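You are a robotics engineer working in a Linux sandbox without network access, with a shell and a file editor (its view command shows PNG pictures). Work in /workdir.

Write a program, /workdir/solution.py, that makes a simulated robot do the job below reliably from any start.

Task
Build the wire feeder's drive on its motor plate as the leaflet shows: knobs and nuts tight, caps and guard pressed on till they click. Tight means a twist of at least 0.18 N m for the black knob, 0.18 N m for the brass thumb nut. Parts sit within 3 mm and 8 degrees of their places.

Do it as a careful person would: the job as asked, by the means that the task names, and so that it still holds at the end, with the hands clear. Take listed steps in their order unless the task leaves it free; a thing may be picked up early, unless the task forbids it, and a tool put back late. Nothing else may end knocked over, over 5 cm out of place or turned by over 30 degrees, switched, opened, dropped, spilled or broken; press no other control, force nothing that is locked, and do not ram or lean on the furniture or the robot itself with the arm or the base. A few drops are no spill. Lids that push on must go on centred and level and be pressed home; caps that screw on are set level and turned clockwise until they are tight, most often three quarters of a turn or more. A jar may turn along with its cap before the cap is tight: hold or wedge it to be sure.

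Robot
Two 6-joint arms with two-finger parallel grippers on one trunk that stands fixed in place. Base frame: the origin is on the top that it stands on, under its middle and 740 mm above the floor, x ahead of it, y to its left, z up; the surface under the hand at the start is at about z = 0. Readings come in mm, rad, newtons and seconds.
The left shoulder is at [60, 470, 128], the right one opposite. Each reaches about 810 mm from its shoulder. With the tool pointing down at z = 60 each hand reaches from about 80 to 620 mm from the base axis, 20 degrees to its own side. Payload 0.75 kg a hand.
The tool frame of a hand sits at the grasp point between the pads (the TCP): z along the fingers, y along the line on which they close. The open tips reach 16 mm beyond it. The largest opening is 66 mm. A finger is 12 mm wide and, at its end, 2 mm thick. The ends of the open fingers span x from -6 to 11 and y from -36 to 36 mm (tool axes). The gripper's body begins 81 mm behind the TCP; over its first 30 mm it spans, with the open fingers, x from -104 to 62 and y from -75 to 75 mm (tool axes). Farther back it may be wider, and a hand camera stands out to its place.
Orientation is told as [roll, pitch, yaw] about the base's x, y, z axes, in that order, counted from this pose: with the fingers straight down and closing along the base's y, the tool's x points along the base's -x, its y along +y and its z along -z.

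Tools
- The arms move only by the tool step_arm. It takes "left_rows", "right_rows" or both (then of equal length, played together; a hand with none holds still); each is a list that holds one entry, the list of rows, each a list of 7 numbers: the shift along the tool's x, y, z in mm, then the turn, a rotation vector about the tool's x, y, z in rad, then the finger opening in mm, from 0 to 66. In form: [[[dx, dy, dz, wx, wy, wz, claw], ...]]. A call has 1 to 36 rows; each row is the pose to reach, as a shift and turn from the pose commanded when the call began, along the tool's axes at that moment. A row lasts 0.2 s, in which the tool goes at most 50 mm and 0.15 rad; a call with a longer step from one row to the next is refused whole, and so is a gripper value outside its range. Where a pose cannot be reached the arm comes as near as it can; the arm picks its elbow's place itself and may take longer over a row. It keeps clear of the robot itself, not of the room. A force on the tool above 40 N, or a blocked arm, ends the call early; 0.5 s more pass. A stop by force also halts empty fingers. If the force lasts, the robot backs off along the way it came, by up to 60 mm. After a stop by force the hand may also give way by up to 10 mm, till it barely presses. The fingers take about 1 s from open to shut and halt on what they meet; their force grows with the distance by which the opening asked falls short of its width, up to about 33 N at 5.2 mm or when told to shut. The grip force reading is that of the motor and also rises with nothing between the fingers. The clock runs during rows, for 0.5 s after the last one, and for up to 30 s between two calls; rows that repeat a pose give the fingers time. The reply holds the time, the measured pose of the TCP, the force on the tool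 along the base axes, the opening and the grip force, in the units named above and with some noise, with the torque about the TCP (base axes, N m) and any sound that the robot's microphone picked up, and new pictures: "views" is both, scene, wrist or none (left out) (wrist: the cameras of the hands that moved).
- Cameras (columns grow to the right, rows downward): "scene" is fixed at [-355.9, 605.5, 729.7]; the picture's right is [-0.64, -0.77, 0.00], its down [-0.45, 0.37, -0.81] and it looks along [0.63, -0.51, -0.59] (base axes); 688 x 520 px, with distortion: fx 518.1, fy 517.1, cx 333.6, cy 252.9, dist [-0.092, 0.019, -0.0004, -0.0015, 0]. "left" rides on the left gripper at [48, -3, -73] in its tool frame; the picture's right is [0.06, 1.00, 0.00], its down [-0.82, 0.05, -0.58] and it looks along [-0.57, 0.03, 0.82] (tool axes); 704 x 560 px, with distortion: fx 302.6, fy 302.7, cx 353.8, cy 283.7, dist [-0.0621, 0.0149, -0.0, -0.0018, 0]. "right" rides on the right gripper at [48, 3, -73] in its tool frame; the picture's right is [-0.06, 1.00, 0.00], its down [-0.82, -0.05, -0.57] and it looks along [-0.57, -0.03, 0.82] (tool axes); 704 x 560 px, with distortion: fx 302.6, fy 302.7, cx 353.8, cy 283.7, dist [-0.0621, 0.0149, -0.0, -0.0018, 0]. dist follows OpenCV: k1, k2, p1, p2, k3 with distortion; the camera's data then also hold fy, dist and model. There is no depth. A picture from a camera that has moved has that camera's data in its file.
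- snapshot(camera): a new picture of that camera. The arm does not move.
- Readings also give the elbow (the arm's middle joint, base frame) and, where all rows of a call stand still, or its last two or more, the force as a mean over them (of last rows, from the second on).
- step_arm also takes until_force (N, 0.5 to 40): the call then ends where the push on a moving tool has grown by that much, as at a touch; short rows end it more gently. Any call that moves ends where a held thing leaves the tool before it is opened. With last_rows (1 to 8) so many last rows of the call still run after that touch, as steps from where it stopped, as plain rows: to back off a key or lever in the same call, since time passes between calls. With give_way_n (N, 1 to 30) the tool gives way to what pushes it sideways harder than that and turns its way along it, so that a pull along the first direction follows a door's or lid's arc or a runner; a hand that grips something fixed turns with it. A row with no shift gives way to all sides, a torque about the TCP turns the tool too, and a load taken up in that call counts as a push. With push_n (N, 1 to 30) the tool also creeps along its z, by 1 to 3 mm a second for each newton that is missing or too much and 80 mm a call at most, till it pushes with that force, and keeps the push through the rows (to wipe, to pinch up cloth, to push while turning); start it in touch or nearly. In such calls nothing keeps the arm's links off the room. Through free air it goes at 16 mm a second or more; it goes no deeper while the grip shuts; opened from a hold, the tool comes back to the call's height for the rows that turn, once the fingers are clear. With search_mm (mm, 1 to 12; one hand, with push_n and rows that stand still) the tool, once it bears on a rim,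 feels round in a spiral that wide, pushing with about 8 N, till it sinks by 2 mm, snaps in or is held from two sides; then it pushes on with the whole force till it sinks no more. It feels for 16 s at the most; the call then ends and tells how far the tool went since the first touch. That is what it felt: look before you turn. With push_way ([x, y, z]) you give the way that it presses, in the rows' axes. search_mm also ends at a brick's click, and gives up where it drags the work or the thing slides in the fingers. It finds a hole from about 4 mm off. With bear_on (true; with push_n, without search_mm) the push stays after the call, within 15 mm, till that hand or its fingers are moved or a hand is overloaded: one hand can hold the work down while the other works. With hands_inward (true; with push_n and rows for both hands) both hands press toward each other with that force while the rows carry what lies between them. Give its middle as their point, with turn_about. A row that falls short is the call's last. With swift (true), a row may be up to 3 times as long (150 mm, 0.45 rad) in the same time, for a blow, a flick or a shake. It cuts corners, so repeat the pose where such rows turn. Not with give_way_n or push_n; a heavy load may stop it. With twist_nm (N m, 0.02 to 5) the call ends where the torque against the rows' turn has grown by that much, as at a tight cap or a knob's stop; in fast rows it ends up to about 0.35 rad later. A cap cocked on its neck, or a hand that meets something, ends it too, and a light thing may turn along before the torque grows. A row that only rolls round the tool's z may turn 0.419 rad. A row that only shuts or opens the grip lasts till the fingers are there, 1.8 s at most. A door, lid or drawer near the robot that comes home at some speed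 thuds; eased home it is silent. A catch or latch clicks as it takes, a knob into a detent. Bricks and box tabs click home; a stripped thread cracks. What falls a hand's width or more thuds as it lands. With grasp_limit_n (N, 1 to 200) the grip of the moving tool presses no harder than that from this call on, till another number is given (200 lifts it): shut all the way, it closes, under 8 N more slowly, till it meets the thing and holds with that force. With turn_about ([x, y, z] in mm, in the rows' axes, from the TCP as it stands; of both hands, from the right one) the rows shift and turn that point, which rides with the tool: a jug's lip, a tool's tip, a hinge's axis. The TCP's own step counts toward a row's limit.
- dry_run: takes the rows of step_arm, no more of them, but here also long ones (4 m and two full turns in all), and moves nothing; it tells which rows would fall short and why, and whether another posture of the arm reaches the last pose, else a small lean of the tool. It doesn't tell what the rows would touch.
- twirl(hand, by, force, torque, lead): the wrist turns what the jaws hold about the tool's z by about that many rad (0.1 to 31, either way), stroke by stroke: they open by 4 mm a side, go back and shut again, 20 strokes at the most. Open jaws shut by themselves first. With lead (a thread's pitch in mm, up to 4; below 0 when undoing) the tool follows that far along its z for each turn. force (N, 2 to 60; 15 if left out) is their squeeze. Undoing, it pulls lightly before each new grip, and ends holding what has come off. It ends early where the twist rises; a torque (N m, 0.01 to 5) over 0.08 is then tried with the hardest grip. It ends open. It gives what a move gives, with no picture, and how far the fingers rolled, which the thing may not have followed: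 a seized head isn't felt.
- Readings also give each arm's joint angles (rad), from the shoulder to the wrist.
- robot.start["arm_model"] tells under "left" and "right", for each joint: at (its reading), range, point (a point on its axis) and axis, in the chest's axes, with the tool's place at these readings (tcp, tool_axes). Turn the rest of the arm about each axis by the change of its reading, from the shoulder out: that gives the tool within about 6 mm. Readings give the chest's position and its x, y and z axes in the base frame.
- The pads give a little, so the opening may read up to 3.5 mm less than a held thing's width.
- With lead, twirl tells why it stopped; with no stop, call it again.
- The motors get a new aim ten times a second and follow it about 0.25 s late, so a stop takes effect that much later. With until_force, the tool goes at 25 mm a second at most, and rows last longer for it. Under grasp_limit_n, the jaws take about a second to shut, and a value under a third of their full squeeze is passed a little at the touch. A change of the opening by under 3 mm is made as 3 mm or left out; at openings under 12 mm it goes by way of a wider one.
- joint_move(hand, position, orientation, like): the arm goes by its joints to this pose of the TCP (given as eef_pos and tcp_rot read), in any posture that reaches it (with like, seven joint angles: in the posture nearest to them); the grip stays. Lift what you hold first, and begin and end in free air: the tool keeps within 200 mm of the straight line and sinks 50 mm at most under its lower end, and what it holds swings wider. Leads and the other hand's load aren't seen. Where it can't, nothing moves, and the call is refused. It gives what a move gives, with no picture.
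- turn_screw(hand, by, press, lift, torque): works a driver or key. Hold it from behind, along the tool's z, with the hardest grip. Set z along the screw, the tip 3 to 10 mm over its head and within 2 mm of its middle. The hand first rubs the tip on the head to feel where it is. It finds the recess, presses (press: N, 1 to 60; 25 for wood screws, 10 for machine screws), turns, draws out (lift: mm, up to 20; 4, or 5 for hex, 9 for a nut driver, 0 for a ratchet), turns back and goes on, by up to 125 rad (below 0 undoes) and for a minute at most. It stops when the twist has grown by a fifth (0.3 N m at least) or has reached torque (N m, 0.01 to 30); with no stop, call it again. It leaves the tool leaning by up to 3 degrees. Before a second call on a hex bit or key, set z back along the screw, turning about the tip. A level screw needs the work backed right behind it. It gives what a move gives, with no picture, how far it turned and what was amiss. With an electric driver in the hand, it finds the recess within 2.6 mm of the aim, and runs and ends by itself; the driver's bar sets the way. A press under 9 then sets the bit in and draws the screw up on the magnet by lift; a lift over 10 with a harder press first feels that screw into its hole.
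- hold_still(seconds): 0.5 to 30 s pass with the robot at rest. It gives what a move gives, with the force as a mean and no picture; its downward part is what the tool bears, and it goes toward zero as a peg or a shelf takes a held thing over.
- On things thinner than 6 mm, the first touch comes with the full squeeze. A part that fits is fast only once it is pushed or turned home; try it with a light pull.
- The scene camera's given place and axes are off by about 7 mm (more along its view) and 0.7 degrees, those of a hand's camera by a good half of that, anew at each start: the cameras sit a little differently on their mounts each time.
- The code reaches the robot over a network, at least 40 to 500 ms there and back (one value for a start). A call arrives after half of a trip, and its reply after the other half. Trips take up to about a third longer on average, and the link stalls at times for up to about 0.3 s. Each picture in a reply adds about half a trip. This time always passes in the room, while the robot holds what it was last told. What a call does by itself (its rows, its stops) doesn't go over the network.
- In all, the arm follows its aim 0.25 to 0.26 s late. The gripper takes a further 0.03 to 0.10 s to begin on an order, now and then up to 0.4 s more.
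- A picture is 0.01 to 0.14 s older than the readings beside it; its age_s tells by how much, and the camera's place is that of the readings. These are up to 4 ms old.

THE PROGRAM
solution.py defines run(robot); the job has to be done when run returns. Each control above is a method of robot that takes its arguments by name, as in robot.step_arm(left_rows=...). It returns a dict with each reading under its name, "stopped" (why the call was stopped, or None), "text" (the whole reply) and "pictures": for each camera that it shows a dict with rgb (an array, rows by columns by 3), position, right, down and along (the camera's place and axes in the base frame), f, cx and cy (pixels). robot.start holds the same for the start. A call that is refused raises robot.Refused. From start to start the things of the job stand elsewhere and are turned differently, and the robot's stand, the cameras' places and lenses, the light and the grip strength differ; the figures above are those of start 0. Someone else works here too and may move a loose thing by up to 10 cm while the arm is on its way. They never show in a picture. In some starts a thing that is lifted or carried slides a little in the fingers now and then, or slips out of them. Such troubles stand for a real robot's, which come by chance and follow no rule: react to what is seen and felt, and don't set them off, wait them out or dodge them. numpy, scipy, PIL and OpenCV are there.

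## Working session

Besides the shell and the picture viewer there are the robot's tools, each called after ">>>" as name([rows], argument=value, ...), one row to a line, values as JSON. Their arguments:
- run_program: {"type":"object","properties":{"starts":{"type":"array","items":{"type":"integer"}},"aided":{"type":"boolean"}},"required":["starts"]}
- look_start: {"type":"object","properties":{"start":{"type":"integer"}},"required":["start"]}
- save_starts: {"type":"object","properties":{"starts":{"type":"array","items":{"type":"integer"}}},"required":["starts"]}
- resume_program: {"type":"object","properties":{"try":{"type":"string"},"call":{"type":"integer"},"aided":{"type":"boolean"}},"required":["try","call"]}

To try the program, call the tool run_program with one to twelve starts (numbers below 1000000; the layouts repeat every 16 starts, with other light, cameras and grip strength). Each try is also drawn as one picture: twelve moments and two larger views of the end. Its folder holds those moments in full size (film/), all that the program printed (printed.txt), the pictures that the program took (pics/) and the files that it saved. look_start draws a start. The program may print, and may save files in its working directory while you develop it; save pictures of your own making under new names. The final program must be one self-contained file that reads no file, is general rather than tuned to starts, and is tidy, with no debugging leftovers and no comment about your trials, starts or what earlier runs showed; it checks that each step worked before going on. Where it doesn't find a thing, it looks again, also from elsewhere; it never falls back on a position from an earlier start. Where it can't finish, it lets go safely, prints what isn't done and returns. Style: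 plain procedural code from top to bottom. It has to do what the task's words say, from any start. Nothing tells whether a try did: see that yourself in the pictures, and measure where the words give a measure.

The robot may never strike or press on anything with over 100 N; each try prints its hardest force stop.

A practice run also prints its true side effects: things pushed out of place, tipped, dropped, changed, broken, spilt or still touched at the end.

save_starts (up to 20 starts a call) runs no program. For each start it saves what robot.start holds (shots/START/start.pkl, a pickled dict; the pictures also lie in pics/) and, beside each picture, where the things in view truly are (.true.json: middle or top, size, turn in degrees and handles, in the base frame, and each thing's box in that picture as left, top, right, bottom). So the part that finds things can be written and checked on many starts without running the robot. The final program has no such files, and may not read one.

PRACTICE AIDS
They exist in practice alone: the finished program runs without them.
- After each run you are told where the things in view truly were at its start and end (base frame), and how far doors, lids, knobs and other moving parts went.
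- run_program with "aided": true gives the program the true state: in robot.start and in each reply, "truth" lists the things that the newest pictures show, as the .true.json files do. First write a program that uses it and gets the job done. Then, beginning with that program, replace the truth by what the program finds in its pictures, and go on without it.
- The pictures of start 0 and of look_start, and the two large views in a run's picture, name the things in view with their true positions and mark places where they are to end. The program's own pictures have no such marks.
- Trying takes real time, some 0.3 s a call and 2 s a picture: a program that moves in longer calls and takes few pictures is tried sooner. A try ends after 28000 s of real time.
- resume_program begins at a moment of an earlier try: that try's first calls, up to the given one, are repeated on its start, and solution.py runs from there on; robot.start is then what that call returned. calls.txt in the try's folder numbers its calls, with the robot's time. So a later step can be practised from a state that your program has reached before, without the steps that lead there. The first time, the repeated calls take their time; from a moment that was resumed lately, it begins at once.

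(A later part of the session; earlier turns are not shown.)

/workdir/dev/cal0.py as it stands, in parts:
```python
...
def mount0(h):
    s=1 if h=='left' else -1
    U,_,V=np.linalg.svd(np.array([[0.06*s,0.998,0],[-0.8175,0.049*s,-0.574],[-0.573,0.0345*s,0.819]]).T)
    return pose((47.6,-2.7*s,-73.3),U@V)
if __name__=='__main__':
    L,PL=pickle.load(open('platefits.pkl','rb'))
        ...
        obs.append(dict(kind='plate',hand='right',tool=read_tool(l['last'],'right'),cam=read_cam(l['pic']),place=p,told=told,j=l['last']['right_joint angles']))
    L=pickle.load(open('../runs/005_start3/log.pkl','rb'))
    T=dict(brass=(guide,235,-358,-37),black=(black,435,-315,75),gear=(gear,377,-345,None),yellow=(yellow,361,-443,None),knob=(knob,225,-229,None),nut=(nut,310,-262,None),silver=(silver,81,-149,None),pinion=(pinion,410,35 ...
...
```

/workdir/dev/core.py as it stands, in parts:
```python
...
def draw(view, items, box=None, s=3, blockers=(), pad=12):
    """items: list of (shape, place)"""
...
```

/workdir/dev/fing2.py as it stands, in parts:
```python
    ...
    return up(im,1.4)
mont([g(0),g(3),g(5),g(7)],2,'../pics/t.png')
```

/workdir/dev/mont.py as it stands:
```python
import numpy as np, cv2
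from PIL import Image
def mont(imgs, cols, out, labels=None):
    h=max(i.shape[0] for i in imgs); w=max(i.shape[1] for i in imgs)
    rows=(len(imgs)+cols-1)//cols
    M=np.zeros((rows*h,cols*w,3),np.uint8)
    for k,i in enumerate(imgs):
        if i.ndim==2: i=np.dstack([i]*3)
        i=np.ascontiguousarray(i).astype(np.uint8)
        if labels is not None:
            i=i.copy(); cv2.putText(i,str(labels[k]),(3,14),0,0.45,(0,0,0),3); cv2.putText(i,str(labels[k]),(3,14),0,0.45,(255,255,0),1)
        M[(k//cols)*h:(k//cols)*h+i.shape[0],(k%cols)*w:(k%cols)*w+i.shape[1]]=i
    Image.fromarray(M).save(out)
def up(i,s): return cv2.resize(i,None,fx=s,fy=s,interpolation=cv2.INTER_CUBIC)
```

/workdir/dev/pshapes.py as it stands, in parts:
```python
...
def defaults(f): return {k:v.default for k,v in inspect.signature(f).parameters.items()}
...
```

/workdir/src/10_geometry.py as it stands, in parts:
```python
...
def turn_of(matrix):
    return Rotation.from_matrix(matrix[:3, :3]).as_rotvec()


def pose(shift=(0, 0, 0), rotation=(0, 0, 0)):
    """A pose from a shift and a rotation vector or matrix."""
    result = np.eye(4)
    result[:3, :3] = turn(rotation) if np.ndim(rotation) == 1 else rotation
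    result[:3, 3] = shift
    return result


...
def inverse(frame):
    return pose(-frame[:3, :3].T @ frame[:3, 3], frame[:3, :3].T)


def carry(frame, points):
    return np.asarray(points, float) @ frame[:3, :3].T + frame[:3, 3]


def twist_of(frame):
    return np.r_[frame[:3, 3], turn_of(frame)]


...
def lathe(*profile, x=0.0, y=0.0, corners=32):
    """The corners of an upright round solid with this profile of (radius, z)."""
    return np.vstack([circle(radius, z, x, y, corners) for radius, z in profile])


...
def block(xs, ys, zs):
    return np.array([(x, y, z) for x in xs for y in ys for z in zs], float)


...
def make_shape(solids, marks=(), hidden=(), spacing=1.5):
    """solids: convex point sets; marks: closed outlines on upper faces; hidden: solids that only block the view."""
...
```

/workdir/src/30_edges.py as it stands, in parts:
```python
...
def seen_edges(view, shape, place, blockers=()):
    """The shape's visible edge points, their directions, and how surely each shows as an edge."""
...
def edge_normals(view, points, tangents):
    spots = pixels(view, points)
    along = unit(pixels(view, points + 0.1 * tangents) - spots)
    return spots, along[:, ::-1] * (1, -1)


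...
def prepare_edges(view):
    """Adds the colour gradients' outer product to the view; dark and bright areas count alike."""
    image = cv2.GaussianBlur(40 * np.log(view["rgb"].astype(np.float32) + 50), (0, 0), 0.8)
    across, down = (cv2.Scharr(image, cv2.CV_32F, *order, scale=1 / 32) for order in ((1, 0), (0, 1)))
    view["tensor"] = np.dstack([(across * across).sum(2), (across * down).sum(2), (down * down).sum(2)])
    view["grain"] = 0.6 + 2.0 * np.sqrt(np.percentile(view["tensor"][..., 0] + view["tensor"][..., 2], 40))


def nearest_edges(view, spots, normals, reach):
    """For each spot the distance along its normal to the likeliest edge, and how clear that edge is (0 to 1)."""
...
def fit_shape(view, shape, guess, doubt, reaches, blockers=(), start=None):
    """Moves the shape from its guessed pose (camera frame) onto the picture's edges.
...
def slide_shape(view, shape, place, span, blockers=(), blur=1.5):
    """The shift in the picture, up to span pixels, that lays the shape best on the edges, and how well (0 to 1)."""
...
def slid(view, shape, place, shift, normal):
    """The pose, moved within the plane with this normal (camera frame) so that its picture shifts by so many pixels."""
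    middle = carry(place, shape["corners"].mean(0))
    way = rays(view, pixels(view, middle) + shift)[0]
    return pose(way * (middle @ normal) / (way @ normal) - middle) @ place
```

View /workdir/pics/t.png

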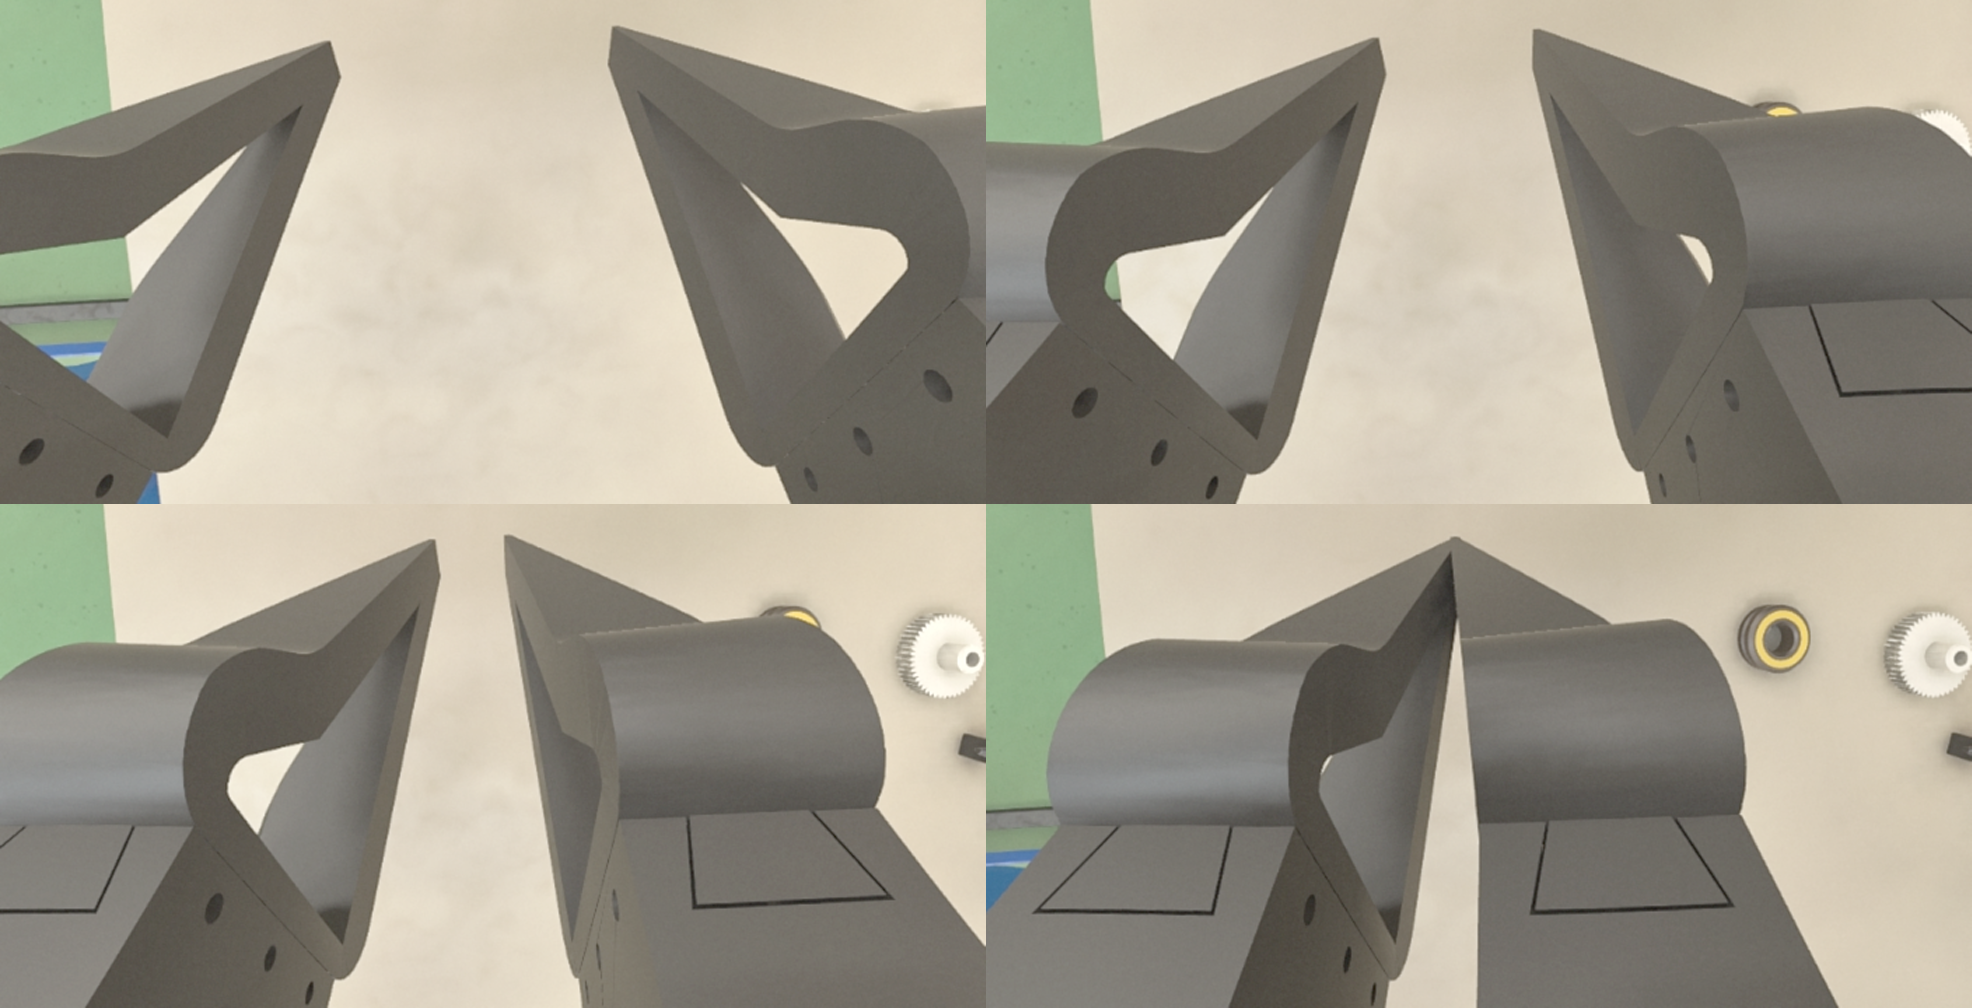

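```bash
cd /workdir/dev && cat > fing3.py <<'E'
from cal0 import *
def finger(x0=-2.2,x1=7.2,y0=0.2,t=1.7,xf=18.4,yif=4.7,yof=27,xb=-21.5,yib=6.5,yob=30,bx=14,bz=-51,br=11.5,byi=5.5,byo=38):
    taper=np.vstack([block((x0,x1),(y0,t),(16,)),block((xf,),(yif,yof),(-40,)),block((xb,),(yib,yob),(-56,))])
    barrel=np.vstack([lathe((br,byi),(br,byo),x=bx,y=bz,corners=24)[:,[0,2,1]]])
    base=block((-21,20),(6.5,38),(-81,-56))
    return taper,barrel,base
def both(w,**P):
    t,b,c=finger(**P)
    f=lambda a:[(a+(0,w/2,0))*(1,s,1) for s in (1,-1)]
    sh=make_shape(f(t)+f(b),hidden=f(c),spacing=1.0)
    return sh
if __name__=='__main__':
    L=[l for l in pickle.load(open('../runs/005_start3/log.pkl','rb')) if l['tag']=='finger']
    L=[L[i] for i in (0,2,4,6,8,10,12,14)]
    for l in L: prepare_edges(l['pic'])
    M={'right':pose((-0.5,5.75,-2.8))@mount0('right')@pose((0,0,0),np.radians([0.3,-0.08,-0.17])),'left':mount0('left')}
    P=defaults(finger)
    def sil(v,sh,pl):
        p,t,w=seen_edges(v,sh,pl); k=w>0.9; return p[k],t[k]
    # left mount by slide
    v=L[0]['pic']; sh=both(66,**P); g=inverse(M['left']); s,sc=slide_shape(v,sh,g,40,blur=2.5); g=slid(v,sh,g,s,np.array([0,0,1.]))
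    g=fit_shape(v,sh,g,[5,5,5,.006,.006,.006],(10,6,4,3,2,1.5))[0]; M['left']=inverse(g)
    names=list(P)
    x=np.r_[list(P.values()),np.zeros(12)]
    pr=np.r_[np.full(len(names),3.),[3,3,3,.006,.006,.006],[.3,.3,2,.002,.002,.002]]
    def un(x):
        Q=dict(zip(names,x)); m={h:pose(x[len(names)+6*i:][:3])@M[h]@pose((0,0,0),x[len(names)+6*i:][3:6]) for i,h in enumerate(('left','right'))}
        return Q,m
    def sc(x):
        Q,m=un(x); tot=0
        for l in L:
            v=l['pic']; sh=both(l['last'][l['hand']+'_width'],**Q); pl=inverse(m[l['hand']])
            p,t=sil(v,sh,pl); s,n=edge_normals(v,carry(pl,p),t@pl[:3,:3].T)
            o,c=nearest_edges(v,s,n,R); tot+=np.mean(np.minimum(np.abs(o),R)*c+R*(1-c))
        return tot/len(L)
    for R,st in ((8,0.5),(5,0.3),(4,0.15),(3,0.08),(2,0.04)):
        best=sc(x)
        for j in range(len(x)):
            for sg in (1,-1):
                mv=False
                for it in range(5):
                    y=x.copy(); y[j]+=sg*st*pr[j]; s=sc(y)
                    if s<best-1e-4: best,x,mv=s,y,True
                    else: break
                if mv: break
        print(R,best)
    Q,m=un(x); print({k:round(v,2) for k,v in Q.items()}); print([twist_of(m[h]@inverse(mount0(h))) for h in m],[m[h][:3,3]-mount0(h)[:3,3] for h in m])
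    mont([draw(l['pic'],[(both(l['last'][l['hand']+'_width'],**Q),inverse(m[l['hand']]))],box=(0,200,704,560),s=1.4) for l in (L[0],L[2],L[4],L[7])],2,'../pics/t.png')
E
time python3 fing3.py
```

```text
8 1.948413759327062
5 1.078622930416131
4 0.9226511633397524
3 0.7720787935898683
2 0.6229270086429699
{'x0': np.float64(-3.46), 'x1': np.float64(7.2), 'y0': np.float64(0.2), 't': np.float64(2.6), 'xf': np.float64(18.4), 'yif': np.float64(4.1), 'yof': np.float64(26.55), 'xb': np.float64(-26.99), 'yib': np.float64(6.86), 'yob': np.float64(33.9), 'bx': np.float64(14.15), 'bz': np.float64(-50.1), 'br': np.float64(11.5), 'byi': np.float64(5.5), 'byo': np.float64(38.0)}
[array([-0.18,  4.99,  1.14, -0.01,  0.  , -0.  ]), array([-0.14,  6.09, -2.62,  0.  ,  0.  , -0.01])] [array([-0.37,  4.35,  1.05]), array([-0.42,  6.18, -2.8 ])]
real	0m17.389s
user	0m17.159s
sys	0m0.237s
```

View /workdir/pics/t.png

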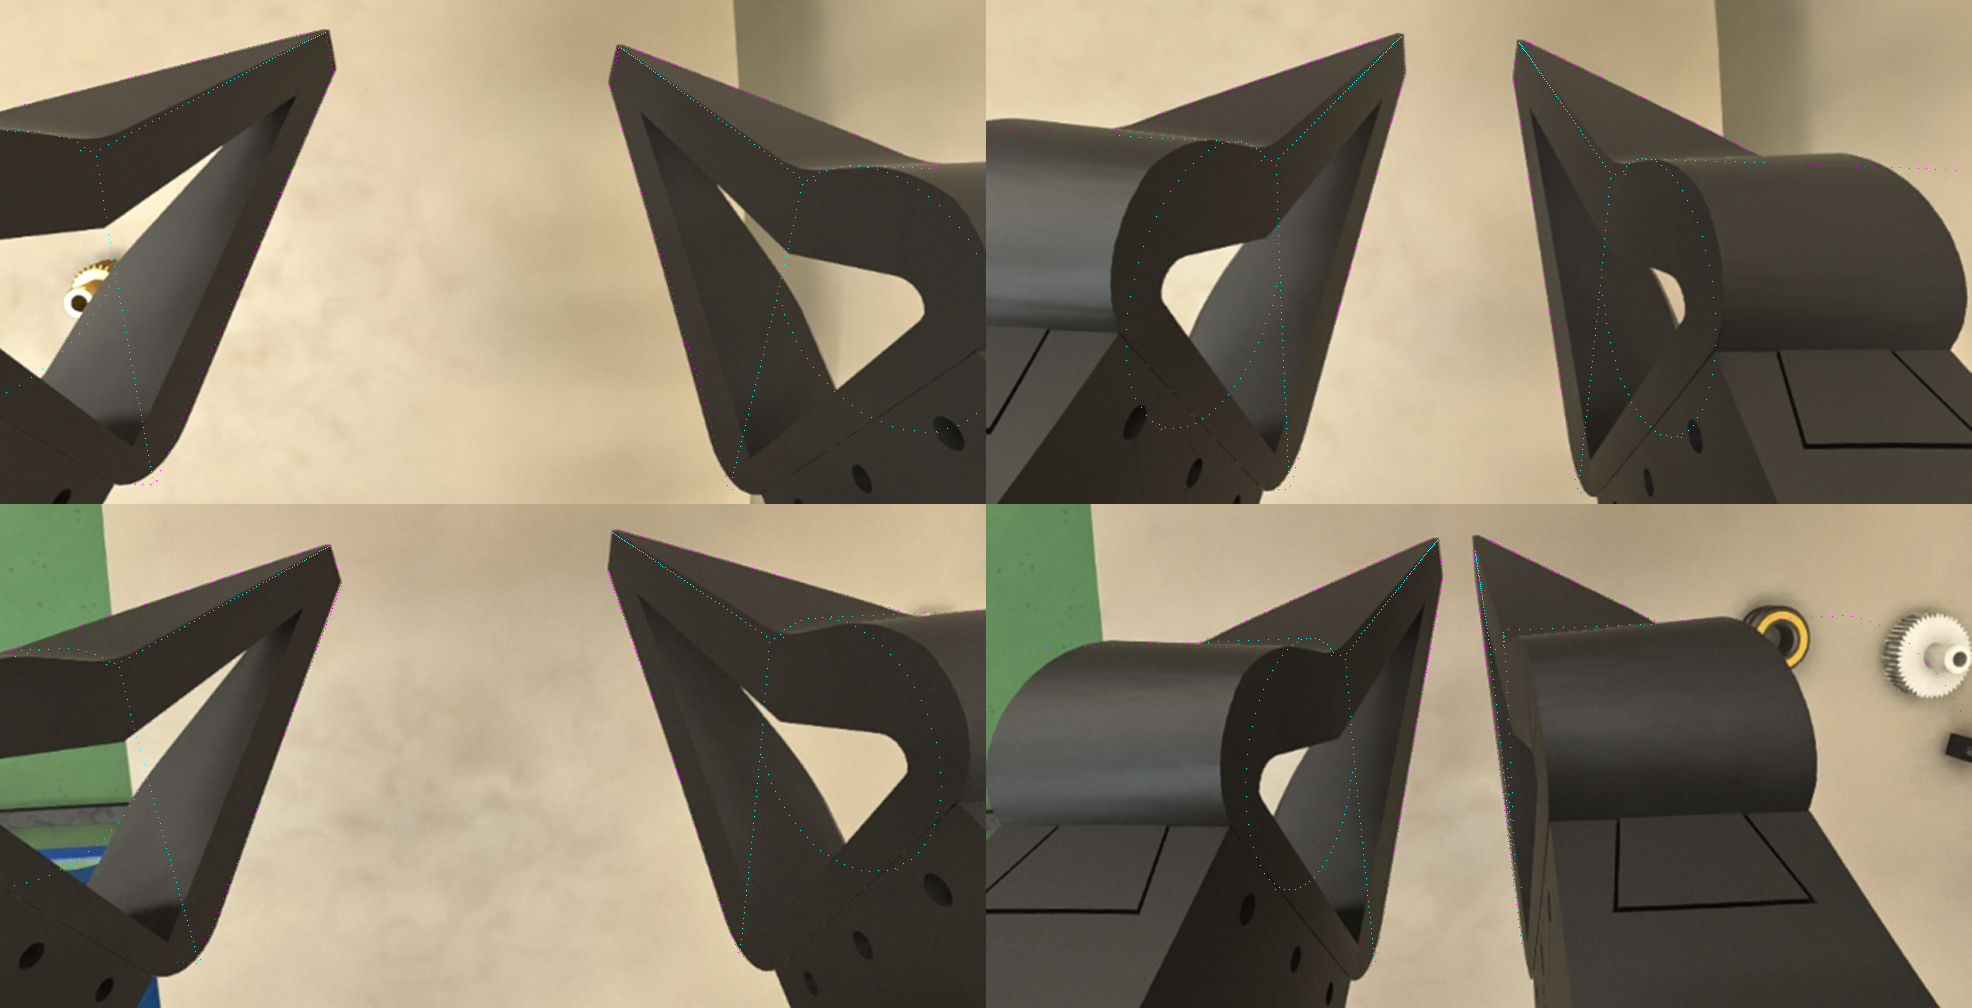

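```bash
cd /workdir/dev && cat > t.py <<'E'
from fing3 import *
P=dict(x0=-3.2,x1=7.2,y0=0.2,t=2.5,xf=18.4,yif=4.1,yof=26.5,xb=-26.2,yib=6.8,yob=33,bx=14.4,bz=-50.1,br=11.8,byi=4.6,byo=26)
t,b,c=finger(**P)
f=lambda a,w:[(a+(0,w/2,0))*(1,s,1) for s in (1,-1)]
R={'left':[],'right':[]}; ims=[]
for i in range(16):
    s=pickle.load(open(f'../shots/{i}/start.pkl','rb'))
    for h in R:
        v=s['pictures'][h]; prepare_edges(v); w=s[h+'_width']
        sh=make_shape(f(t,w),hidden=f(b,w)+f(block((-30,20),(4,38),(-81,-48)),w),spacing=1.0)
        g=inverse(mount0(h)); sf,sc=slide_shape(v,sh,g,40,blur=2.5); g1=slid(v,sh,g,sf,np.array([0,0,1.]))
        p,sup,told=fit_shape(v,sh,g,[5,5,5,.006,.006,.006],(12,8,6,4,3,2,1.5,1.5),start=g1)
        m=inverse(p); R[h].append(np.r_[m[:3,3]-mount0(h)[:3,3],np.degrees(turn_of(m@inverse(mount0(h)))),sup])
        if i in(0,1,5,9): ims.append(draw(v,[(sh,p)],box=(100,200,600,400),s=1.9))
for h in R: print(np.array(R[h])); print(np.mean(R[h],0),np.std(R[h],0))
mont(ims,2,'../pics/t.png')
E
python3 t.py
```

```text
[[ 1.06  1.79 -5.44 -0.15  0.16 -0.05  0.74]
 [-5.08 -3.87  2.87 -0.3  -0.29 -0.56  0.71]
 [ 1.    2.24  6.    0.07 -0.21  0.03  0.7 ]
 [ 0.27  5.09 -0.87 -0.11  0.1   0.22  0.75]
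 [ 0.44  3.81  5.89  0.22 -0.15 -0.02  0.49]
 [ 0.7   1.1   3.47 -0.25 -0.25  1.16  0.57]
 [-0.5  -1.73  1.57 -0.26 -0.07 -0.18  0.73]
 [ 4.48  2.49 -2.88 -0.   -0.01  0.09  0.76]
 [ 0.63 -1.03  0.37 -0.47  0.08 -0.    0.76]
 [-3.56 -0.2  -4.71  0.69 -0.03 -0.15  0.43]
 [ 0.3  -2.02 -0.95 -0.1  -0.18 -0.31  0.72]
 [-3.76  0.06  4.12 -0.16  0.26 -0.41  0.69]
 [ 2.32 -1.09 -3.08 -0.03 -0.41 -0.54  0.75]
 [-1.74 -1.87 -2.59 -0.48  0.09 -0.1   0.76]
 [ 3.21  1.76 -3.65 -0.18  0.02 -0.08  0.75]
 [ 0.47 -0.57 -2.29 -0.31 -0.23 -0.18  0.75]]
[ 0.02  0.37 -0.14 -0.11 -0.07 -0.07  0.69] [2.44 2.31 3.59 0.27 0.18 0.38 0.1 ]
[[ 2.61 -1.6  -0.58  0.08 -0.03 -0.24  0.76]
 [-1.77 -3.32 -0.22  0.29  0.19  0.11  0.7 ]
 [-3.64  2.82  0.29  0.43 -0.   -0.02  0.75]
 [-0.27  6.84 -2.59  0.57  0.01 -0.14  0.74]
 [ 2.67  1.95 -4.02  0.07  0.11  0.15  0.75]
 [ 2.01 -1.55 -2.58  0.11 -0.02  0.02  0.73]
 [ 0.35 -0.88  0.91  0.35 -0.48 -1.15  0.57]
 [-8.73  1.18  2.43  0.64 -0.2   0.41  0.74]
 [-0.1   2.07  0.6   0.54 -0.13 -0.13  0.72]
 [-1.49 -3.82 -3.19  0.21 -0.05  0.29  0.73]
 [-2.75  2.79 -4.36  0.25  0.24  0.47  0.75]
 [-1.89  1.15  0.49  0.57  0.05  0.32  0.72]
 [-1.97 -1.36 -1.71 -0.15 -0.32 -0.05  0.73]
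 [ 1.75  0.43  0.48 -0.04  0.28  0.6   0.71]
 [ 1.17 -1.59 -3.36  0.21  0.22  0.25  0.73]
 [ 2.47  3.2   0.7   0.49 -0.33  0.05  0.72]]
[-0.6   0.52 -1.04  0.29 -0.03  0.06  0.72] [2.88 2.68 2.   0.23 0.21 0.39 0.04]
```

```bash
cd /workdir/dev && rm -f ba?.py poses0.pkl; df -h /workdir | tail -1; cat > t.py <<'E'
from core import *
ims=[]
for i in range(16):
    s=pickle.load(open(f'../shots/{i}/start.pkl','rb'))
    ims.append(cv2.resize(s['pictures']['right' if i not in (0,8,10,11) else 'left']['rgb'][:400],None,fx=0.68,fy=0.68,interpolation=cv2.INTER_AREA))
mont(ims,4,'../pics/t.png',labels=range(16))
E
python3 t.py
```

```text
/dev/vda        252G  1.8G   80G   3% /
```

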